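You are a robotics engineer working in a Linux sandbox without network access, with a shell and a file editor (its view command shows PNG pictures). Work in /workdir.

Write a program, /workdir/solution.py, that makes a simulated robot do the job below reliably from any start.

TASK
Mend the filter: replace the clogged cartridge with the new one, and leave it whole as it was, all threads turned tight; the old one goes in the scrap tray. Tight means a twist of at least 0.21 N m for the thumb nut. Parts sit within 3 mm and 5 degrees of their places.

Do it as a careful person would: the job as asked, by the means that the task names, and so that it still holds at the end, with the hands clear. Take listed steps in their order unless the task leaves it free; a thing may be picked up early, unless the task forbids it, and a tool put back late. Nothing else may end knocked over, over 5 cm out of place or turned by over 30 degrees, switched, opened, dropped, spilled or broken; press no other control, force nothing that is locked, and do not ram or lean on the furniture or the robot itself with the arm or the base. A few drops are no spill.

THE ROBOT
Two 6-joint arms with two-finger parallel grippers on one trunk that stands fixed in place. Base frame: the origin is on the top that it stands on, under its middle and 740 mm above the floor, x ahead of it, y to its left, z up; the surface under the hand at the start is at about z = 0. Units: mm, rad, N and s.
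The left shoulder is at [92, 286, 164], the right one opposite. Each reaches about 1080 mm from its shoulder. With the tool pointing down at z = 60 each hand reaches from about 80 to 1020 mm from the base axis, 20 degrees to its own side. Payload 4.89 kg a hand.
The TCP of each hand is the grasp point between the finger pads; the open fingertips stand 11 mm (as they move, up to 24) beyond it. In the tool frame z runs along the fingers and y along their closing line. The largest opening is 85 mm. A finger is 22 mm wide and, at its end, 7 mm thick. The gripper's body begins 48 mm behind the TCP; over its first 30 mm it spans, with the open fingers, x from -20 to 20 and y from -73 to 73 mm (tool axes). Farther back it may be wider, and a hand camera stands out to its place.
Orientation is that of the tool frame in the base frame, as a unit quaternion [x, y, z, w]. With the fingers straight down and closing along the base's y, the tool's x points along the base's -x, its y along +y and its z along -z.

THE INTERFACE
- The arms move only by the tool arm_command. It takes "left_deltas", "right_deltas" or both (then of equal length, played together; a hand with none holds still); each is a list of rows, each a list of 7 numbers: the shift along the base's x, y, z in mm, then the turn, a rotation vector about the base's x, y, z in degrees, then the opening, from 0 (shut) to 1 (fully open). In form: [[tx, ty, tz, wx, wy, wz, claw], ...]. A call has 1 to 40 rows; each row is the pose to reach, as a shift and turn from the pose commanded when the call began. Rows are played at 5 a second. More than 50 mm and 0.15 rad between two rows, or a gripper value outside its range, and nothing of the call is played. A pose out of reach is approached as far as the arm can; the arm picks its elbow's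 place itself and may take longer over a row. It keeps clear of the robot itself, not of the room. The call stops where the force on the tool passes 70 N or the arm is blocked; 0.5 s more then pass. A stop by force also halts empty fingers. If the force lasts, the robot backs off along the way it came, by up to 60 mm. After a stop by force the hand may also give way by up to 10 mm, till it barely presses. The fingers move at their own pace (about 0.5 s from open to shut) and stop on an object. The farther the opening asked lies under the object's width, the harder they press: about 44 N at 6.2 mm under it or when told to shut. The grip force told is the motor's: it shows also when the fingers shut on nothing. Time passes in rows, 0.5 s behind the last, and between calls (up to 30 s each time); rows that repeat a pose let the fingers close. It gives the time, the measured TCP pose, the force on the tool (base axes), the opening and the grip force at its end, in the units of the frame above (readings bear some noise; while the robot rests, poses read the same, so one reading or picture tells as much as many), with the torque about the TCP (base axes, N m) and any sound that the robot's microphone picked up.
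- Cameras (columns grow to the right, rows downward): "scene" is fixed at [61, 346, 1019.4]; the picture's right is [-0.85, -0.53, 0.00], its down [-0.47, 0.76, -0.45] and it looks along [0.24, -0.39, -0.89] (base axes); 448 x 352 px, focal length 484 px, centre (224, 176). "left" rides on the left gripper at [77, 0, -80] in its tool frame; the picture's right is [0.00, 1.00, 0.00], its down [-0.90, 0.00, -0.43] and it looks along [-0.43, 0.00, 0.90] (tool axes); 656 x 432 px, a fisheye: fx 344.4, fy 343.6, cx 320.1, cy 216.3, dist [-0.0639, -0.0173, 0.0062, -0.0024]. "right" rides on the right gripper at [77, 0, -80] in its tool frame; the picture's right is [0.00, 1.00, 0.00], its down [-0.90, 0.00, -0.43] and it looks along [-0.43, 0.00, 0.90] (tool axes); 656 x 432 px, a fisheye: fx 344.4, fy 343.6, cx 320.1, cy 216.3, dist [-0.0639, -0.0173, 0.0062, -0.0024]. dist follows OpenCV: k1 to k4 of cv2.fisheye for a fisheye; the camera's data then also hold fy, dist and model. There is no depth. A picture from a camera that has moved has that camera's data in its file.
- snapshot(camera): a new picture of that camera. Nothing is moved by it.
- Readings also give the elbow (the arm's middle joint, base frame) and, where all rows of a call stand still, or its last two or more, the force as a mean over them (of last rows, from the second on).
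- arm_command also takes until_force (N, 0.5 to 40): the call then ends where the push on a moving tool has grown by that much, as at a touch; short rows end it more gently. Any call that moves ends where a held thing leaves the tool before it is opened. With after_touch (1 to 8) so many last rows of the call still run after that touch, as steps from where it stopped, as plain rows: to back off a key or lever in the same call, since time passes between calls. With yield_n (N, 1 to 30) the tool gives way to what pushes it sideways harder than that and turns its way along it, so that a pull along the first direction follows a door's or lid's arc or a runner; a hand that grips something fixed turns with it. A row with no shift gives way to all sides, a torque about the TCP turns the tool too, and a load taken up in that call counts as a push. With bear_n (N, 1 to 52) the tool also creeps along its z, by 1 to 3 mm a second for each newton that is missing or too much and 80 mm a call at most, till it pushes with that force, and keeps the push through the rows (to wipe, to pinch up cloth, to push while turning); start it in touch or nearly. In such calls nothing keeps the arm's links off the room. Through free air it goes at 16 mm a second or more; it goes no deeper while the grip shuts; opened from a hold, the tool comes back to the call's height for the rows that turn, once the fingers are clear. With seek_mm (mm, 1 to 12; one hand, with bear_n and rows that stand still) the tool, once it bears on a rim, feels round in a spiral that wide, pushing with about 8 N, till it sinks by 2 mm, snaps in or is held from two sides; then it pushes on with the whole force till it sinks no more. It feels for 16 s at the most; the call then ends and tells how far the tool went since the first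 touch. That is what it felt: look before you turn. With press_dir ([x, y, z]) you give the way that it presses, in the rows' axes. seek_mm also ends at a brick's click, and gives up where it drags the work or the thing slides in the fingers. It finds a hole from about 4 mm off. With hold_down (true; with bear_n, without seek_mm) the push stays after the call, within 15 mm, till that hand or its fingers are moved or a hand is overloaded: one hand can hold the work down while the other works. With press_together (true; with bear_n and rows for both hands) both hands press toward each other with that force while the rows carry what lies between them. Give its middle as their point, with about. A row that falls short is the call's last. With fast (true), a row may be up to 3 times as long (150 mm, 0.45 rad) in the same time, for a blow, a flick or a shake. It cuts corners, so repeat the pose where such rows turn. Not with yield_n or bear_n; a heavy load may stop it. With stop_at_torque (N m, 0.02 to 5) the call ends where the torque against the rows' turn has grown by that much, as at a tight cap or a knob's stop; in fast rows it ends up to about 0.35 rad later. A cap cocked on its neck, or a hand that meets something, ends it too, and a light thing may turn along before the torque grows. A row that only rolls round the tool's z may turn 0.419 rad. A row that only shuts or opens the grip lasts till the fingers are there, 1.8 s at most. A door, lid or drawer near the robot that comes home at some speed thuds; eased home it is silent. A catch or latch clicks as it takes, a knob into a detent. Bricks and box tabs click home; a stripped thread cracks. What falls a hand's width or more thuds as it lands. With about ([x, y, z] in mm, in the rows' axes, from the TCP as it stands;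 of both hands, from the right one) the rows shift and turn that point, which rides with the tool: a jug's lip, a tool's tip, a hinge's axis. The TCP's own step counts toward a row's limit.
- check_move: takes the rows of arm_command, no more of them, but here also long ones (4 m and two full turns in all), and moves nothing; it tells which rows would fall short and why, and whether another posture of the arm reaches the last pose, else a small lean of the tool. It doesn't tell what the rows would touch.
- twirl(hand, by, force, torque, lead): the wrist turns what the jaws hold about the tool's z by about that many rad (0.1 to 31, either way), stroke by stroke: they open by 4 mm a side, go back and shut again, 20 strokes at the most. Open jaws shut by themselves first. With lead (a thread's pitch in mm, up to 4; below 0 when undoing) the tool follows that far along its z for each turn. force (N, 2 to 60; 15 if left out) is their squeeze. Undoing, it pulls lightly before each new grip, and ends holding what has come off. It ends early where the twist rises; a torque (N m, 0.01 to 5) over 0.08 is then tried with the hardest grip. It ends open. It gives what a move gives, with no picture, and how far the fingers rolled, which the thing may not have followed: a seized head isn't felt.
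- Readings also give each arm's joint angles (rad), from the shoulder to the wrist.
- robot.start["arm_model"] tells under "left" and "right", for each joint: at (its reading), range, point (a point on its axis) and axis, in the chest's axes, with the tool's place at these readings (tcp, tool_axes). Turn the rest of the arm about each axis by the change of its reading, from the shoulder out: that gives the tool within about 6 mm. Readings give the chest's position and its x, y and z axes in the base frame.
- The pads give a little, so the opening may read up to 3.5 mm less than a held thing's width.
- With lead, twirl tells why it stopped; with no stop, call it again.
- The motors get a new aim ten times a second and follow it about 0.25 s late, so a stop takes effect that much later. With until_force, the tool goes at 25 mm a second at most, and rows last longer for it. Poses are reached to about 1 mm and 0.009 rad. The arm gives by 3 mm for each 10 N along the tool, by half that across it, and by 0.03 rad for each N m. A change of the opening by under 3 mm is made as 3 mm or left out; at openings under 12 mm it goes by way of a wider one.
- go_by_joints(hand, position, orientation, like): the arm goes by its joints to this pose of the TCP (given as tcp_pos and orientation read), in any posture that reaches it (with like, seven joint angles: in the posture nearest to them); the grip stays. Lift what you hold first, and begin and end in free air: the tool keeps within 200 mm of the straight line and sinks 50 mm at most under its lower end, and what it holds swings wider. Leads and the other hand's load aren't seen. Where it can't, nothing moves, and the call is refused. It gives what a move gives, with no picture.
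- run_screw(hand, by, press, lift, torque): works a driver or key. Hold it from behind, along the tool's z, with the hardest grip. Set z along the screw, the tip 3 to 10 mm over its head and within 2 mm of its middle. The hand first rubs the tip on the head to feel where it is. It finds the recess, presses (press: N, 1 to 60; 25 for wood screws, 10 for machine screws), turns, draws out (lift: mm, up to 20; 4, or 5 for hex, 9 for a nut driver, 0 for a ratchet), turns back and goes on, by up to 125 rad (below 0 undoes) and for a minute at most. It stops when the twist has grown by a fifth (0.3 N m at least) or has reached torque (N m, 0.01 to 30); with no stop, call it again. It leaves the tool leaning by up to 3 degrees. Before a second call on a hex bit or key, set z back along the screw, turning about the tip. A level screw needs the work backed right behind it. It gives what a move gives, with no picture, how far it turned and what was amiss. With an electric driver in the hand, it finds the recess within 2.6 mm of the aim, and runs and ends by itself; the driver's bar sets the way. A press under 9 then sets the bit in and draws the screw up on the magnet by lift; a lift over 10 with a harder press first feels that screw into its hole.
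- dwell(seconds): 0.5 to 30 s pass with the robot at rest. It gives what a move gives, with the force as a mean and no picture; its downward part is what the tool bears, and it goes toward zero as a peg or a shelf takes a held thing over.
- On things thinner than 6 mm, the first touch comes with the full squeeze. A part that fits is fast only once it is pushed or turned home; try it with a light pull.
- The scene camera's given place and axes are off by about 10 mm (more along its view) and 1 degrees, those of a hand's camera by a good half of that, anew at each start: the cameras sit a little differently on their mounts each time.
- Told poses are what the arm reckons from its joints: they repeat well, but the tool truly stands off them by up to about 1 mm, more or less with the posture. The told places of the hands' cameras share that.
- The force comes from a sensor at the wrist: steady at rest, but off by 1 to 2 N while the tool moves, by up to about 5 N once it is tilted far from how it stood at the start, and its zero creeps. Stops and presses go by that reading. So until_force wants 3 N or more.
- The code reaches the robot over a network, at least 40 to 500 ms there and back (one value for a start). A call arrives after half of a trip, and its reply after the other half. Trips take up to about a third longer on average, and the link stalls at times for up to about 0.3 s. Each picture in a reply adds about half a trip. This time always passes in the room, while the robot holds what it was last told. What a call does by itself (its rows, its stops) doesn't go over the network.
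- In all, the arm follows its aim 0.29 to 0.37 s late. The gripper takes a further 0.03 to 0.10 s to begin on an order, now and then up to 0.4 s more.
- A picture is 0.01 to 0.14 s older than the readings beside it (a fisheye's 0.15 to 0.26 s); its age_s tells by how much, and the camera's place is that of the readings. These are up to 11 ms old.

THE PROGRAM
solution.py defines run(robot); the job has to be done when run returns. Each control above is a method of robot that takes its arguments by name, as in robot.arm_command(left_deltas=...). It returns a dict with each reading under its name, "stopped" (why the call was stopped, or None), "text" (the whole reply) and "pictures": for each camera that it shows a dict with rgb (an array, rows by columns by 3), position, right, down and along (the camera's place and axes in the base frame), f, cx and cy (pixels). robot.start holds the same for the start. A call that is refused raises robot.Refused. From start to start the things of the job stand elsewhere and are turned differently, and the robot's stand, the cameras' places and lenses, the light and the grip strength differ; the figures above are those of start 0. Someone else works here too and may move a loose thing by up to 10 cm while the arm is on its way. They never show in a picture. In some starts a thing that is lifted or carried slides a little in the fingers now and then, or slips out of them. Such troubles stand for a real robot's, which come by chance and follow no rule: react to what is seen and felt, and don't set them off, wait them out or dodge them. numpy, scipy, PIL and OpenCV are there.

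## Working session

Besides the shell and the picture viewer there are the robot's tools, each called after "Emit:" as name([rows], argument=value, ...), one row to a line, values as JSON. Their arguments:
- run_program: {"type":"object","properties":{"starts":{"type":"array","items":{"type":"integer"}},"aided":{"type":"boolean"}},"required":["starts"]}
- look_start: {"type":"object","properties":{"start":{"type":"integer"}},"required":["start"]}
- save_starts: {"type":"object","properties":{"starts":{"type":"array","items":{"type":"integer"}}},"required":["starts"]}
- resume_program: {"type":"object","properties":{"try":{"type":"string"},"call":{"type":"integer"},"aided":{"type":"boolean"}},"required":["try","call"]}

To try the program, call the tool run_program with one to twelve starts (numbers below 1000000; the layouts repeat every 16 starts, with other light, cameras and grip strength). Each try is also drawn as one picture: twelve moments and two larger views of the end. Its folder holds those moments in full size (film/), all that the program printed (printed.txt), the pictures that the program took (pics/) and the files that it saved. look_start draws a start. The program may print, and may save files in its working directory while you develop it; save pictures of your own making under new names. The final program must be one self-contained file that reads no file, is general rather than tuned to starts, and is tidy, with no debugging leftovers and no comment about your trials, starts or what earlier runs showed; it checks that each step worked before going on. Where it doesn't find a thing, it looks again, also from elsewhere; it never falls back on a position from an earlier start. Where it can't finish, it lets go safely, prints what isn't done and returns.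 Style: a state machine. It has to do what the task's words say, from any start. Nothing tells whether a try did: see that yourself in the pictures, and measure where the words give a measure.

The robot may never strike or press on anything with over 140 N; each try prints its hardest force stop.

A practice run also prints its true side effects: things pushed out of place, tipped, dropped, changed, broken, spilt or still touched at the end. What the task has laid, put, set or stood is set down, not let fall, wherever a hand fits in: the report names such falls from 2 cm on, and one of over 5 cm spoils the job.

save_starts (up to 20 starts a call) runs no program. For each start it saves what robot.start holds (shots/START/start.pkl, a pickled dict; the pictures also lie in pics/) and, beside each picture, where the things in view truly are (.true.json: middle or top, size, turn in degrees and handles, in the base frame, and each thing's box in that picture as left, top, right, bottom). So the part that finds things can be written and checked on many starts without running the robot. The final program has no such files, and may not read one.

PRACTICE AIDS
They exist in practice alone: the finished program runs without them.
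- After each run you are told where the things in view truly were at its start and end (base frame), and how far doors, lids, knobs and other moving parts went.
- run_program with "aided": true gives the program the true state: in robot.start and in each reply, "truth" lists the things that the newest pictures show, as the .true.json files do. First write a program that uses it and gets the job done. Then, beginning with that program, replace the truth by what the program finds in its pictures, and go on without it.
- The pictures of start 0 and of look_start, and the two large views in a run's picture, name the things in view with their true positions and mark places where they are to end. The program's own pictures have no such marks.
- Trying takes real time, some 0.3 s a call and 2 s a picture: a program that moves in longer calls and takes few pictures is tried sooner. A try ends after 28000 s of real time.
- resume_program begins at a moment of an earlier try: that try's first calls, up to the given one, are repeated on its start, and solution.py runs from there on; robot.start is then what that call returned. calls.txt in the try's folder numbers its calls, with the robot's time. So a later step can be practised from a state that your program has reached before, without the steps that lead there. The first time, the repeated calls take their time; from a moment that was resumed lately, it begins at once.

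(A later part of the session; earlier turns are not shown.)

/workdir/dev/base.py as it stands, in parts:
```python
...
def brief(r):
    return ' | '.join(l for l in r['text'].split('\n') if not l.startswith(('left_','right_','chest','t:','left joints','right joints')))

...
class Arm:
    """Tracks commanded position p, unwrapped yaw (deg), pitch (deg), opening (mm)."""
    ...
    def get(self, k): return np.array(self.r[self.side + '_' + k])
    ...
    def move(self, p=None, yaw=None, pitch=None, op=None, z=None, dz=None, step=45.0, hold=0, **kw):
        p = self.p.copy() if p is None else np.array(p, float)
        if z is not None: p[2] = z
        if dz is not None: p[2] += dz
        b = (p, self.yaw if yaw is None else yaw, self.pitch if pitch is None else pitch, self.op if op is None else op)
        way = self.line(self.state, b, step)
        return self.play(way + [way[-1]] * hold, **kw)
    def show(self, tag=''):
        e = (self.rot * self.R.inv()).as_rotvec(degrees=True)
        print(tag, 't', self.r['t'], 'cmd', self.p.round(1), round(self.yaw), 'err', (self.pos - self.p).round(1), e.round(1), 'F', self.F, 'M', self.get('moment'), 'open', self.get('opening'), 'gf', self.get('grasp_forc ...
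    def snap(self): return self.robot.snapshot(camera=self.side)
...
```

```bash
cd /workdir; D=$(ls -d runs/* | tail -1); cat $D/printed.txt | paste - - | cut -c1-260 | head -3; cat $D/printed.txt | sed 's/ gf [0-9.]*//' | cut -c1-210; tail -1 $D/calls.txt
```

```text
touch t 624.2 cmd [309.5 157.5 217. ] 100 err [ 0.2 -0.7  0. ] [-0.2 -0.  -0. ] F [0.  0.5 1.6] M [-0.13  0.02  0.  ] open 27.1 gf 43.4 stopped in row 9 (left hand): the force on the tool changed by as much as was asked; the commanded pose now li	([310.0, 157.
touch t 625.7 cmd [309.5 157.5 217. ] 100 err [ 0.2 -0.7  0. ] [-0.2 -0.  -0. ] F [0.3 0.7 1.8] M [-0.14  0.03  0.  ] open 27.1 gf 43.6 stopped in row 3 (left hand): the force on the tool changed by as much as was asked; the commanded pose now li	([310.0, 157.
press t 627.1 cmd [309.5 157.5 215.5] 100 err [ 0.2 -0.7  1.5] [-0.2 -0.  -0. ] F [-0.2  1.   3.9] M [-0.12  0.05  0.  ] open 27.1 gf 43.9 	([310.0, 157.0, 197.0], 25.0, 0)
touch t 624.2 cmd [309.5 157.5 217. ] 100 err [ 0.2 -0.7  0. ] [-0.2 -0.  -0. ] F [0.  0.5 1.6] M [-0.13  0.02  0.  ] open 27.1 stopped in row 9 (left hand): the force on the tool changed by as much as was aske
([310.0, 157.0, 197.0], 25.0, 0)
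touch t 625.7 cmd [309.5 157.5 217. ] 100 err [ 0.2 -0.7  0. ] [-0.2 -0.  -0. ] F [0.3 0.7 1.8] M [-0.14  0.03  0.  ] open 27.1 stopped in row 3 (left hand): the force on the tool changed by as much as was aske
([310.0, 157.0, 197.0], 25.0, 0)
press t 627.1 cmd [309.5 157.5 215.5] 100 err [ 0.2 -0.7  1.5] [-0.2 -0.  -0. ] F [-0.2  1.   3.9] M [-0.12  0.05  0.  ] open 27.1 
([310.0, 157.0, 197.0], 25.0, 0)
back t 628.7 cmd [309.5 157.5 215.5] 140 err [ 0.2 -0.4  0.7] [-0.2 -0.2 -0.9] F [0.1 1.9 3.4] M [-0.21 -0.12 -0.42] open 27.6 
([310.0, 157.0, 197.0], 26.0, 0)
touch t 630.1 cmd [309.5 157.5 216.2] 140 err [ 0.2 -0.4  0. ] [-0.2 -0.2 -0.9] F [-0.3  1.6  1.8] M [-0.24 -0.14 -0.33] open 27.6 stopped in row 2 (left hand): the force on the tool changed by as much as was a
([310.0, 157.0, 197.0], 26.0, 0)
press t 631.5 cmd [309.5 157.5 215.2] 140 err [ 0.2 -0.4  1. ] [-0.2 -0.2 -0.9] F [-1.   1.9  3.6] M [-0.2  -0.1  -0.28] open 27.6 
([310.0, 157.0, 197.0], 26.0, 0)
turn t 634.3 cmd [309.5 157.5 214.7] -25 err [-0.3 -0.2  1.2] [ 0.2  0.2 -0.4] F [-0.8  1.6  4.1] M [-0.14  0.01  0.03] open 27.6 
([310.0, 157.0, 197.0], -139.0, 0)
turn t 637.1 cmd [309.5 157.5 214.3] -190 err [ 0.5 -0.4  1. ] [-0.  -0.5 -0.4] F [3.5 2.6 3.5] M [-0.17  0.04  0.02] open 27.6 
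([310.0, 157.0, 196.0], 56.0, 0)
pull t 638.6 cmd [309.5 157.5 216.8] -190 err [ 0.5 -0.4 -1.5] [-0.2 -0.4 -0.4] F [ 4.3  2.5 -1.6] M [-0.22 -0.02  0.01] open 27.6 
turn t 650.1 cmd [309.5 157.5 213.8] -25 err [ 0.3 -0.3 -0.2] [ 0.1  0.1 -0.1] F [0.6 1.3 0.2] M [-0.24  0.08 -0.02] open 27.6 
([310.0, 157.0, 196.0], -109.0, 0)
turn t 652.9 cmd [309.5 157.5 213.4] -190 err [ 0.  -0.3 -0.1] [-0.  -0.2 -0.2] F [0.5 1.2 0.4] M [-0.2   0.06 -0.01] open 27.6 
([310.0, 157.0, 195.0], 86.0, 0)
pull t 654.4 cmd [309.5 157.5 215.9] -190 err [ 0.  -0.3 -2.6] [-0.  -0.2 -0.2] F [ 0.9  0.7 -5.8] M [-0.19  0.05 -0.01] open 27.6 
turn t 666.2 cmd [309.5 157.5 212.9] -25 err [ 0.3 -0.4 -0.4] [ 0.   0.  -0.2] F [0.  1.8 1.2] M [-0.33 -0.01 -0.02] open 27.6 
([310.0, 157.0, 195.0], -79.0, 0)
turn t 669.0 cmd [309.5 157.5 212.4] -190 err [ 0.  -0.3 -0.3] [-0.  -0.1 -0.2] F [ 0.6  1.6 -0.1] M [-0.25  0.09  0.01] open 27.6 
([310.0, 157.0, 194.0], 116.0, 0)
pull t 670.5 cmd [309.5 157.5 214.9] -190 err [ 0.  -0.3 -2.8] [-0.  -0.1 -0.2] F [ 1.2  0.8 -9.4] M [-0.22  0.04 -0.01] open 27.6 
turn t 681.6 cmd [309.5 157.5 212. ] -25 err [ 0.3 -0.7 -0.1] [ 0.1 -0.  -0.3] F [2.6 3.  0.1] M [-0.24 -0.09  0.02] open 27.6 
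([310.0, 157.0, 194.0], -49.0, 0)
turn t 684.4 cmd [309.5 157.5 211.5] -190 err [-0.2 -0.5 -0.1] [ 0.1 -0.2 -0.3] F [-0.3  1.6  0.6] M [-0.24 -0.02  0.02] open 27.6 
([310.0, 157.0, 193.0], 146.0, 0)
pull t 685.8 cmd [309.5 157.5 214. ] -190 err [-0.2 -0.5 -2.6] [ 0.1 -0.1 -0.3] F [ 0.4  1.1 -5.5] M [-0.25 -0.02  0.  ] open 27.6 
turn t 697.0 cmd [309.5 157.5 211.1] -25 err [ 0.5 -0.5 -0.3] [0.1 0.1 0. ] F [0.2 1.4 0.8] M [-0.32  0.08  0.  ] open 27.6 
([310.0, 157.0, 193.0], -18.0, 0)
turn t 699.8 cmd [309.5 157.5 210.6] -190 err [ 0.  -0.2 -0.3] [-0.1 -0.2 -0.1] F [-0.1  2.2  1.1] M [-0.24  0.02 -0.04] open 27.6 
([310.0, 157.0, 192.0], 177.0, 0)
pull t 701.2 cmd [309.5 157.5 213.1] -190 err [ 0.  -0.2 -2.8] [-0.1 -0.2 -0.1] F [ 0.8  1.2 -5.3] M [-0.25  0.04 -0.03] open 27.6 
slow t 712.7 cmd [309.5 157.5 210.4] 80 err [ 0.4  0.  -0.7] [-0.2  0.3 -0.4] F [3.  3.2 0.4] M [-0.23 -0.05  0.02] open 27.6 
([310.0, 157.0, 192.0], 117.0, 0)
slow t 715.9 cmd [309.5 157.5 210.3] 20 err [ 0.5 -0.3 -0.8] [ 0.2  0.2 -0.1] F [3.2 3.9 0.1] M [-0.33 -0.02  0.02] open 27.6 
([310.0, 157.0, 192.0], 57.0, 0)
slow t 719.2 cmd [309.5 157.5 210.1] -40 err [ 0.5 -0.5 -0.7] [ 0.3  0.  -0.2] F [-0.1  0.9  1.1] M [-0.15  0.02  0.  ] open 27.6 
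([310.0, 157.0, 192.0], -3.0, 0)
slow t 722.4 cmd [309.5 157.5 209.9] -100 err [-0.1 -0.5 -0.5] [ 0.3 -0.4  0.2] F [-0.5  1.9  0.6] M [-0.22  0.02  0.  ] open 27.6 
([310.0, 157.0, 192.0], -62.0, 0)
slow t 726.0 cmd [309.5 157.5 209.8] -160 err [-0.2 -0.3 -0.6] [ 0.1 -0.3 -0.2] F [0.  0.6 0.7] M [-0.17 -0.01 -0.01] open 27.6 
([310.0, 157.0, 192.0], -122.0, 0)
slow t 736.1 cmd [309.5 157.5 209.6] 80 err [ 0.4  0.  -0.6] [-0.3  0.2 -0.4] F [3.9 3.2 0.4] M [-0.2   0.14  0.02] open 27.6 
([310.0, 157.0, 191.0], 178.0, 0)
slow t 739.4 cmd [309.5 157.5 209.4] 20 err [ 0.5 -0.3 -0.6] [ 0.2  0.2 -0.2] F [3.1 3.2 0.9] M [-0.18 -0.11  0.02] open 27.6 
([310.0, 157.0, 191.0], 119.0, 0)
slow t 742.6 cmd [309.5 157.5 209.3] -40 err [ 0.4 -0.6 -0.6] [ 0.4  0.1 -0.1] F [0.2 1.2 1. ] M [-0.27  0.07  0.03] open 27.6 
([310.0, 157.0, 191.0], 59.0, 0)
slow t 745.5 cmd [309.7 157.1 208.7] -76 err [0. 0. 0.] [0. 0. 0.] F [1.2 0.4 0.2] M [-0.09  0.16 -0.1 ] open 27.1 stopped in row 9 (left hand): the torque grew by the amount asked; the commanded pose is now th
([310.0, 157.0, 191.0], 26.0, 0)
tight t 746.9 cmd [309.7 157.1 208.7] -78 err [ 0.   0.  -0.1] [0.2 0.  0.4] F [-0.3  0.9  0.4] M [-0.11 -0.16  0.05] open 27.1 
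([310.0, 157.0, 191.0], 25.0, 0)
tight t 748.4 cmd [309.7 157.1 208.7] -80 err [ 0.   0.  -0.1] [0.2 0.  0.6] F [ 1.1  0.3 -0.1] M [-0.04  0.02  0.  ] open 27.1 
([310.0, 157.0, 191.0], 23.0, 0)
tight t 749.8 cmd [309.7 157.1 208.7] -82 err [ 0.   0.  -0.1] [0.2 0.  0.7] F [-0.3  0.5  0.3] M [-0.14 -0.09  0.02] open 27.1 
([310.0, 157.0, 191.0], 22.0, 0)
tight t 751.2 cmd [309.7 157.1 208.7] -84 err [ 0.   0.  -0.1] [ 0.1 -0.1  0.7] F [-0.3  0.5  0.4] M [-0.2  -0.03  0.09] open 27.1 
([310.0, 157.0, 191.0], 20.0, 0)
tight t 752.6 cmd [309.7 157.1 208.7] -86 err [ 0.   0.  -0.1] [ 0.1 -0.1  0.7] F [-0.4  1.   0. ] M [-0.15 -0.09  0.06] open 27.1 
([310.0, 157.0, 191.0], 18.0, 0)
tight t 754.1 cmd [309.7 157.1 208.7] -88 err [ 0.   0.  -0.1] [-0.   0.2  0.8] F [0.1 0.6 0.5] M [-0.15 -0.1   0.09] open 27.1 
([310.0, 157.0, 191.0], 16.0, 0)
tight t 755.5 cmd [309.7 157.1 208.7] -90 err [ 0.   0.  -0.1] [0.  0.  0.7] F [ 0.   0.7 -0.3] M [-0.11 -0.04  0.1 ] open 27.1 
([310.0, 157.0, 191.0], 14.0, 0)
tight t 756.9 cmd [309.7 157.1 208.7] -92 err [ 0.   0.  -0.1] [ 0.2 -0.   1. ] F [-0.2  0.7  0.7] M [-0.08  0.03  0.24] open 27.1 
([310.0, 157.0, 191.0], 13.0, 0)
tight t 758.3 cmd [309.7 157.1 208.7] -94 err [ 0.   0.1 -0.1] [ 0.2 -0.   0.7] F [-1.1  1.7  2.1] M [-0.24 -0.06  0.19] open 26.9 
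([310.0, 157.0, 191.0], 11.0, 0)
tight t 759.8 cmd [309.7 157.1 208.7] -96 err [ 0.   0.1 -0.1] [ 0.2 -0.   1. ] F [1.  1.  1.6] M [-0.19  0.    0.19] open 27.1 
([310.0, 157.0, 191.0], 10.0, 0)
tight t 761.2 cmd [309.7 157.1 208.7] -98 err [ 0.   0.1 -0.1] [ 0.2 -0.   0.9] F [-0.5  1.1  1.5] M [-0.17 -0.02  0.29] open 27.1 
([310.0, 157.0, 191.0], 9.0, 0)
tight t 762.6 cmd [309.7 157.1 208.7] -100 err [ 0.   0.2 -0.1] [ 0.1 -0.1  1.2] F [1.5 0.2 0.8] M [-0.13  0.11  0.31] open 27.1 
([310.0, 157.0, 191.0], 7.0, 0)
tight t 764.0 cmd [309.7 157.1 208.7] -102 err [ 0.   0.2 -0.2] [ 0.2 -0.   1.1] F [ 1.4 -0.9  0.6] M [0.02 0.01 0.35] open 27.1 
([310.0, 157.0, 191.0], 6.0, 0)
tight t 765.5 cmd [309.7 157.1 208.7] -104 err [ 0.   0.3 -0.2] [ 0.1 -0.1  1.2] F [0.9 0.3 0.7] M [-0.2  -0.08  0.37] open 27.1 
([310.0, 157.0, 191.0], 5.0, 0)
tight t 766.9 cmd [309.7 157.1 208.7] -106 err [ 0.1  0.3 -0.3] [ 0.2 -0.   1.3] F [2.  0.5 0.4] M [-0.19  0.12  0.43] open 27.1 
([310.0, 157.0, 191.0], 3.0, 0)
tight t 768.3 cmd [309.7 157.1 208.7] -108 err [ 0.1  0.3 -0.3] [0.1 0.1 1.3] F [-1.5  1.7  1.9] M [-0.28 -0.11  0.43] open 27.1 
([310.0, 157.0, 191.0], 2.0, 0)
tight t 769.7 cmd [309.7 157.1 208.7] -110 err [ 0.1  0.3 -0.3] [0.1 0.1 0.5] F [0.1 0.3 1.2] M [-0.08  0.02  0.13] open 27.1 
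([310.0, 157.0, 191.0], -1.0, 0)
tight t 771.1 cmd [309.7 157.1 208.7] -112 err [ 0.1  0.3 -0.4] [0.1 0.1 0.7] F [ 0.8 -0.1  0.8] M [-0.1  -0.02  0.12] open 27.1 
([310.0, 157.0, 191.0], -3.0, 0)
tight t 772.6 cmd [309.7 157.1 208.7] -114 err [ 0.2  0.3 -0.4] [0.2 0.1 0.8] F [-0.4 -0.2  2.1] M [ 0.01 -0.02  0.12] open 27.1 
([310.0, 157.0, 191.0], -4.0, 0)
tight t 774.0 cmd [309.7 157.1 208.7] -116 err [ 0.2  0.4 -0.3] [0.1 0.1 1.5] F [0.4 0.6 1.3] M [-0.17 -0.21  0.39] open 27.6 
([310.0, 157.0, 191.0], -5.0, 0)
tight t 775.4 cmd [309.7 157.1 208.7] -118 err [ 0.2  0.5 -0.2] [ 0.3 -0.2  1.1] F [2.6 3.1 1.2] M [-0.26 -0.31  0.35] open 27.6 
([310.0, 157.0, 191.0], -5.0, 0)
tight t 776.9 cmd [309.7 157.1 208.7] -120 err [ 0.2  0.5 -0.3] [-0.1  0.1  1.2] F [1.9 2.4 0.5] M [-0.05 -0.07  0.39] open 27.6 
([310.0, 157.0, 191.0], -5.0, 0)
tight t 778.3 cmd [309.7 157.1 208.7] -122 err [ 0.   0.1 -0.3] [-0.2  0.   1.1] F [-0.6  0.7  2. ] M [-0.07  0.11  0.37] open 28.1 
([310.0, 157.0, 191.0], -5.0, 0)
tight t 779.7 cmd [309.7 157.1 208.7] -124 err [ 0.   0.  -0.3] [-0.2  0.   1.1] F [-0.5  0.8  1.8] M [-0.14  0.14  0.31] open 28.1 
([310.0, 157.0, 191.0], -6.0, 0)
tight t 781.1 cmd [309.7 157.1 208.7] -126 err [ 0.1  0.1 -0.3] [-0.2  0.1  0.8] F [-0.5  1.7  2.5] M [-0.28 -0.1   0.25] open 28.1 
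([310.0, 157.0, 191.0], -6.0, 0)
tight t 782.5 cmd [309.7 157.1 208.7] -128 err [ 0.1  0.1 -0.3] [-0.1  0.1  0.9] F [-0.9  1.3  2.3] M [-0.07  0.09  0.23] open 28.1 
([310.0, 157.0, 191.0], -6.0, 0)
tight t 784.0 cmd [309.7 157.1 208.7] -130 err [ 0.1  0.2 -0.3] [-0.   0.1  0.7] F [-0.7  1.5  3.8] M [-0.02  0.27  0.16] open 28.1 
([310.0, 157.0, 191.0], -6.0, 0)
tight t 785.4 cmd [309.7 157.1 208.7] -132 err [ 0.1  0.2 -0.3] [-0.2  0.1  0.7] F [-2.1  1.9  7.7] M [-0.16  0.01  0.01] open 27.6 
([310.0, 157.0, 191.0], -6.0, 0)
tight t 786.8 cmd [309.7 157.1 208.7] -134 err [ 0.1  0.2 -0.2] [-0.   0.1  0.7] F [-1.6  1.8  3.8] M [-0.1  -0.01  0.07] open 27.6 
([310.0, 157.0, 191.0], -6.0, 0)
tight t 788.2 cmd [309.7 157.1 208.7] -136 err [ 0.1  0.2 -0.2] [-0.   0.1  0.3] F [-0.1  0.8  0.8] M [-0.24 -0.18 -0.06] open 27.6 
([310.0, 157.0, 191.0], -6.0, 0)
tight t 789.7 cmd [309.7 157.1 208.7] -138 err [ 0.1  0.1 -0.2] [-0.   0.1  0.4] F [0.9 1.  1. ] M [-0.15  0.08  0.06] open 27.1 
([310.0, 157.0, 191.0], -6.0, 0)
tight t 791.1 cmd [309.7 157.1 208.7] -140 err [ 0.2  0.2 -0.2] [-0.   0.1  0.6] F [1.1 0.9 0.7] M [-0.17  0.11  0.21] open 27.1 
([310.0, 157.0, 191.0], -6.0, 0)
tight t 792.5 cmd [309.7 157.1 208.7] -142 err [ 0.2  0.2 -0.2] [-0.   0.1  0.8] F [ 1.1 -0.2  0.1] M [-0.13 -0.08  0.17] open 27.1 
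([310.0, 157.0, 191.0], -6.0, 0)
tight t 793.9 cmd [309.7 157.1 208.7] -144 err [ 0.2  0.2 -0.2] [-0.   0.1  1.1] F [-0.1  0.4  0.5] M [-0.1  -0.02  0.35] open 27.1 
([310.0, 157.0, 191.0], -6.0, 0)
tight t 795.4 cmd [309.7 157.1 208.7] -146 err [ 0.2  0.2 -0.2] [-0.   0.1  1.3] F [-0.6  0.8  1.3] M [-0.26 -0.02  0.51] open 27.1 
([310.0, 157.0, 191.0], -6.0, 0)
tight t 796.8 cmd [309.7 157.1 208.7] -148 err [ 0.4  0.2 -0.2] [-0.1  0.1  1.5] F [-0.4  0.8  0.7] M [-0.11 -0.07  0.51] open 27.6 
([310.0, 157.0, 191.0], -6.0, 0)
tight t 798.3 cmd [309.7 157.1 208.7] -150 err [ 0.2  0.1 -0.2] [-0.1 -0.   1.1] F [0.  0.4 0. ] M [-0.27 -0.08  0.19] open 27.6 
([310.0, 157.0, 191.0], -6.0, 0)
tight t 799.7 cmd [309.7 157.1 208.7] -152 err [ 0.4  0.2 -0.3] [-0.1 -0.   1. ] F [-0.9  1.7  3. ] M [-0.19 -0.05  0.3 ] open 27.6 
([310.0, 157.0, 191.0], -7.0, 0)
tight t 801.1 cmd [309.7 157.1 208.7] -154 err [ 0.1  0.1 -0.3] [-0.1 -0.1  0.7] F [-0.4  1.5  4.5] M [-0.08  0.13  0.31] open 28.1 
([310.0, 157.0, 191.0], -7.0, 0)
tight t 802.5 cmd [309.7 157.1 208.7] -156 err [ 0.2  0.1 -0.3] [-0.1 -0.   1.1] F [0.2 1.4 0.8] M [-0.22  0.01  0.16] open 28.1 
([310.0, 157.0, 191.0], -7.0, 0)
open t 804.4 cmd [309.7 157.1 208.7] -156 err [ 0.2  0.1 -0.3] [-0.1 -0.   0.5] F [0.  1.3 0.9] M [-0.22  0.01 -0.01] open 36.8 
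([310.0, 157.0, 191.0], -7.0, 0)
443 804.4 s arm_command
```

```bash
cd /workdir; cat > dev/e9.py <<'EOF'
def run(robot):
    L = Arm(robot, 'left'); R = Arm(robot, 'right')
    R.move([420, -480, 420]); R.show()
    L.move([330, 150, 330], yaw=0); L.show()
    first = True
    for z, yaws in ((25, (0, 90)), (81, (0, -60, 60))):
      for yaw in yaws:
        print('z', z, 'yaw', yaw)
        for x in (330, 280, 240, 200, 160, 120):
            line = ''
            for y in (420, 360, 300, 250, 200, 100, 0, -100, -250):
                if x > 250 and y < 250: line += ' .'; continue
                rows = [[x - 330, y - 150, -60, 0, 0, yaw, 0.8], [x - 330, y - 150, z - 330, 0, 0, yaw, 0.8]]
                r = robot.check_move(left_deltas=[[float(v) for v in q] for q in rows])
                bad = 'short' in r['text'] and 'no row' not in r['text'].lower()
                if first or (z == 25 and yaw == 0 and y in (420, 0)): print({k: v for k, v in r.items() if k != 'truth'}); first = False
                line += ' ' + str(len(r['text']) // 40)
            print(x, line)
EOF
cat dev/base.py dev/e9.py > solution.py
```

```text
(no output)
```

Emit:
run_program(starts=[11])

```text
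start 11: the program ran to its end; ended at 25 s after 222 calls; force stops 0; side effects: none; picture: runs/011_start11/film.png
truly, at the start (base frame, mm): new cartridge middle [206.0, 249.0, 40.0], turned -80.0 degrees; blue filter bell middle [310.0, 95.0, 98.0], turned -90.0 degrees; yellow yoke middle [310.0, 95.0, 179.0], turned -90.0 degrees; thumb nut middle [310.0, 157.0, 191.0], turned -90.0 degrees; thumb nut middle [310.0, 33.0, 191.0], turned -90.0 degrees; scrap tray top [331.0, -115.0, 4.0], turned -77.0 degrees; filter leaflet middle [604.0, 167.0, 133.0], turned -98.0 degrees
truly, at the end (base frame, mm): new cartridge middle [206.0, 249.0, 40.0], turned -80.0 degrees; blue filter bell middle [310.0, 95.0, 98.0], turned -90.0 degrees; yellow yoke middle [310.0, 95.0, 179.0], turned -90.0 degrees; thumb nut middle [310.0, 157.0, 191.0], turned -90.0 degrees; thumb nut middle [310.0, 33.0, 191.0], turned -90.0 degrees; scrap tray top [331.0, -115.0, 4.0], turned -77.0 degrees; filter leaflet middle [604.0, 167.0, 133.0], turned -98.0 degrees; red bottle middle [330.0, -460.0, 64.0], turned -84.0 degrees; green bottle middle [335.0, -370.0, 64.0], turned -87.0 degrees; blue bottle middle [235.0, -460.0, 64.0], turned -94.0 degrees; scrap tray middle [331.0, -115.0, 15.0], turned -77.0 degrees; yellow bottle middle [240.0, -370.0, 64.0], turned -99.0 degrees; bottle leaflet middle [579.0, -705.0, 133.0], turned -90.0 degrees
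ure reaches the last pose from here; it does with the tool turned by [0.0, 0.262, 0.0] rad about the base axes)", 'pictures': {}}
{'stopped': None, 'text': 'every row is in reach', 'every row is in reach': '', 'pictures': {}}
240  5 5 5 5 0 0 0 0 5
{'stopped': None, 'text': "left hand would fall short: row 1, 2 (row 1: the arm would meet the robot's body; short by 15.0 mm and 0.0 rad; no clear posture reaches the last pose from here; it does with the tool turned by [0.0, 0.524, 0.0] rad about the base axes)", 'left hand would fall short': "row 1, 2 (row 1: the arm would meet the robot's body; short by 15.0 mm and 0.0 rad; no clear posture reaches the last pose from here; it does with the tool turned by [0.0, 0.524, 0.0] rad about the base axes)", 'pictures': {}}
{'stopped': None, 'text': 'every row is in reach', 'every row is in reach': '', 'pictures': {}}
200  5 5 5 5 0 0 0 0 5
{'stopped': None, 'text': "left hand would fall short: row 1, 2 (row 1: the arm can't take that pose from this posture; short by 55.0 mm and 0.0 rad; no clear posture reaches the last pose from here)", 'left hand would fall short': "row 1, 2 (row 1: the arm can't take that pose from this posture; short by 55.0 mm and 0.0 rad; no clear posture reaches the last pose from here)", 'pictures': {}}
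{'stopped': None, 'text': 'every row is in reach', 'every row is in reach': '', 'pictures': {}}
160  4 4 5 5 5 0 0 0 3
{'stopped': None, 'text': "left hand would fall short: row 1, 2 (row 1: the arm would meet the robot's body; short by 92.0 mm and 0.0 rad; no clear posture reaches the last pose from here)", 'left hand would fall short': "row 1, 2 (row 1: the arm would meet the robot's body; short by 92.0 mm and 0.0 rad; no clear posture reaches the last pose from here)", 'pictures': {}}
{'stopped': None, 'text': 'every row is in reach', 'every row is in reach': '', 'pictures': {}}
120  4 4 3 5 5 0 0 0 3
z 25 yaw 90
330  0 0 0 0 . . . . .
280  5 5 5 0 . . . . .
240  5 5 5 5 0 0 0 0 5
200  4 5 5 5 0 0 0 0 5
160  4 4 5 3 5 0 0 0 4
120  4 4 5 5 5 0 0 0 4
z 81 yaw 0
330  0 0 0 0 . . . . .
280  0 0 0 0 . . . . .
240  5 5 5 0 0 0 0 0 5
200  5 5 5 5 0 0 0 0 3
160  4 4 5 5 0 0 0 0 3
120  4 4 3 5 0 0 0 0 3
z 81 yaw -60
330  0 0 0 0 . . . . .
280  0 0 0 0 . . . . .
240  5 5 0 0 0 0 0 0 3
200  5 5 5 0 0 0 0 0 3
160  4 4 5 0 0 0 0 0 3
120  4 4 5 5 0 0 0 0 4
z 81 yaw 60
330  0 0 0 0 . . . . .
280  5 0 0 0 . . . . .
240  5 5 0 0 0 0 0 0 5
200  6 5 5 0 0 0 0 0 3
160  4 4 5 5 0 0 0 0 4
120  4 4 3 5 0 0 0 0 4
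```

```bash
cd /workdir; D=$(ls -d runs/* | tail -1); cat $D/printed.txt | cut -c1-700
```

```text
 t 2.9 cmd [ 420. -480.  420.] 0 err [-0.6  0.1  0.2] [0.3 0.  0. ] F [ 0.  -0.4  0. ] M [0.05 0.   0.  ] open 85.1 gf 0.0 
 t 5.0 cmd [330. 150. 330.] 0 err [-0.7  0.4  0.1] [ 0.2 -0.1  0. ] F [0.7 0.1 0. ] M [-0.02  0.12  0.  ] open 85.1 gf 0.0 
z 25 yaw 0
{'stopped': None, 'text': 'every row is in reach', 'every row is in reach': '', 'pictures': {}}
330  0 0 0 0 . . . . .
{'stopped': None, 'text': "left hand would fall short: row 2 (row 2: the arm would meet the robot's body; short by 34.0 mm and 0.0 rad; no clear posture reaches the last pose from here; it does with the tool turned by [-0.192, 0.192, 0.0] rad about the base axes)", 'left hand would fall short': "row 2 (row 2: the arm would meet the robot's body; short by 34.0 mm and 0.0 rad; no clear posture reaches the last pose from here; it does with the tool turned by [-0.192, 0.192, 0.0] rad about the base axes)", 'pictures': {}}
280  5 5 5 0 . . . . .
{'stopped': None, 'text': "left hand would fall short: row 2 (row 2: the arm would meet the robot's body; short by 188.0 mm and 0.0 rad; no clear posture reaches the last pose from here; it does with the tool turned by [0.0, 0.262, 0.0] rad about the base axes)", 'left hand would fall short': "row 2 (row 2: the arm would meet the robot's body; short by 188.0 mm and 0.0 rad; no clear posture reaches the last pose from here; it does with the tool turned by [0.0, 0.262, 0.0] rad about the base axes)", 'pictures': {}}
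{'stopped': None, 'text': 'every row is in reach', 'every row is in reach': '', 'pictures': {}}
240  5 5 5 5 0 0 0 0 5
{'stopped': None, 'text': "left hand would fall short: row 1, 2 (row 1: the arm would meet the robot's body; short by 15.0 mm and 0.0 rad; no clear posture reaches the last pose from here; it does with the tool turned by [0.0, 0.524, 0.0] rad about the base axes)", 'left hand would fall short': "row 1, 2 (row 1: the arm would meet the robot's body; short by 15.0 mm and 0.0 rad; no clear posture reaches the last pose from here; it does with the tool turned by [0.0, 0.524, 0.0] rad about the base axes)", 'pictures': {}}
{'stopped': None, 'text': 'every row is in reach', 'every row is in reach': '', 'pictures': {}}
200  5 5 5 5 0 0 0 0 5
{'stopped': None, 'text': "left hand would fall short: row 1, 2 (row 1: the arm can't take that pose from this posture; short by 55.0 mm and 0.0 rad; no clear posture reaches the last pose from here)", 'left hand would fall short': "row 1, 2 (row 1: the arm can't take that pose from this posture; short by 55.0 mm and 0.0 rad; no clear posture reaches the last pose from here)", 'pictures': {}}
{'stopped': None, 'text': 'every row is in reach', 'every row is in reach': '', 'pictures': {}}
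160  4 4 5 5 5 0 0 0 3
{'stopped': None, 'text': "left hand would fall short: row 1, 2 (row 1: the arm would meet the robot's body; short by 92.0 mm and 0.0 rad; no clear posture reaches the last pose from here)", 'left hand would fall short': "row 1, 2 (row 1: the arm would meet the robot's body; short by 92.0 mm and 0.0 rad; no clear posture reaches the last pose from here)", 'pictures': {}}
{'stopped': None, 'text': 'every row is in reach', 'every row is in reach': '', 'pictures': {}}
120  4 4 3 5 5 0 0 0 3
z 25 yaw 90
330  0 0 0 0 . . . . .
280  5 5 5 0 . . . . .
240  5 5 5 5 0 0 0 0 5
200  4 5 5 5 0 0 0 0 5
160  4 4 5 3 5 0 0 0 4
120  4 4 5 5 5 0 0 0 4
z 81 yaw 0
330  0 0 0 0 . . . . .
280  0 0 0 0 . . . . .
240  5 5 5 0 0 0 0 0 5
200  5 5 5 5 0 0 0 0 3
160  4 4 5 5 0 0 0 0 3
120  4 4 3 5 0 0 0 0 3
z 81 yaw -60
330  0 0 0 0 . . . . .
280  0 0 0 0 . . . . .
240  5 5 0 0 0 0 0 0 3
200  5 5 5 0 0 0 0 0 3
160  4 4 5 0 0 0 0 0 3
120  4 4 5 5 0 0 0 0 4
z 81 yaw 60
330  0 0 0 0 . . . . .
280  5 0 0 0 . . . . .
240  5 5 0 0 0 0 0 0 5
200  6 5 5 0 0 0 0 0 3
160  4 4 5 5 0 0 0 0 4
120  4 4 3 5 0 0 0 0 4
```

```bash
cd /workdir; cat > dev/e10.py <<'EOF'
import json
def where(r, name):
    t = [t for t in r['truth'] if name in t['name']]
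    return t[0] if t else None
def rel(L, tag):
    t = where(L.r, 'new cart')
    if t: print('  ', tag, 't', L.r['t'], 'tcp', L.pos, 'cart', t['centre'], 'rel', (np.array(t['centre']) - L.pos).round(1), 'tilt', t['tilt'], 'open', L.get('opening'), L.get('grasp_force'), brief(L.r)[:200])
    else: print('  ', tag, 'unseen', brief(L.r)[:200])
N = [0]
def shot(L, tag):
    r = L.snap(); p = r['pictures'][L.side]
    import pickle
    pickle.dump(dict(pic=p, truth=r['truth'], pos=L.pos, quat=L.get('orientation'), opening=float(L.get('opening')), tag=tag), open('shot%03d_%s.pkl' % (N[0], tag), 'wb')); N[0] += 1
    return r
def run(robot):
    L = Arm(robot, 'left'); R = Arm(robot, 'right')
    R.move([420, -480, 420])
    C = np.array(where(robot.start, 'bell')['centre'][:2])
    for p in ([380, 300], [270, 160], [230, -40], [370, -130]):
        L.move([*p, 380], yaw=0, hold=1); shot(L, 'survey')
    for yaw, z in ((0, 270), (90, 270), (-90, 270), (-180, 270)):
        L.move([*C, z], yaw=yaw, hold=1); shot(L, 'calib')
    L.move([*C, 300], yaw=0); r = shot(L, 'calib')
    c = np.array(where(r, 'new cart')['centre'][:2])
    home = c
    yaw = -60 if c[1] > 150 else 0 if c[0] > 170 else -90
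    for k in range(3):
        L.move([*c, 280], yaw=yaw, op=85); rel(L, 'over')
        L.move(z=160, hold=1); r = shot(L, 'hover'); rel(L, 'hover')
        c2 = np.array(where(r, 'new cart')['centre'][:2])
        if np.linalg.norm(c2 - c) > 3:
            L.move(z=280); c = c2; L.move([*c, 280]); L.move(z=160, hold=1); shot(L, 'hover')
        L.move(z=81, step=20); rel(L, 'down')
        L.move(op=44, hold=3); rel(L, 'grip'); shot(L, 'held')
        L.move(z=120); rel(L, 'lift')
        L.move(z=300); rel(L, 'lift')
        L.move([*C, 300], yaw=45); rel(L, 'carry')
        L.move(hold=10); rel(L, 'rest'); r = shot(L, 'held')
        if L.get('opening') < 47:
            L.move(op=85); L.move([*c, 300], yaw=yaw); shot(L, 'lost'); rel(L, 'lost'); return
        c = np.array([380, 330]) if k % 2 == 0 else home
        L.move([*c, 300], yaw=yaw); rel(L, 'carry')
        L.move(z=100); rel(L, 'lower')
        L.move(z=70, step=4, until_force=4); rel(L, 'touch')
        L.move(op=70, hold=2); L.move(z=280); rel(L, 'left')
        c = np.array(where(L.r, 'new cart')['centre'][:2])
EOF
cat dev/base.py dev/e10.py > solution.py
```

```text
(no output)
```

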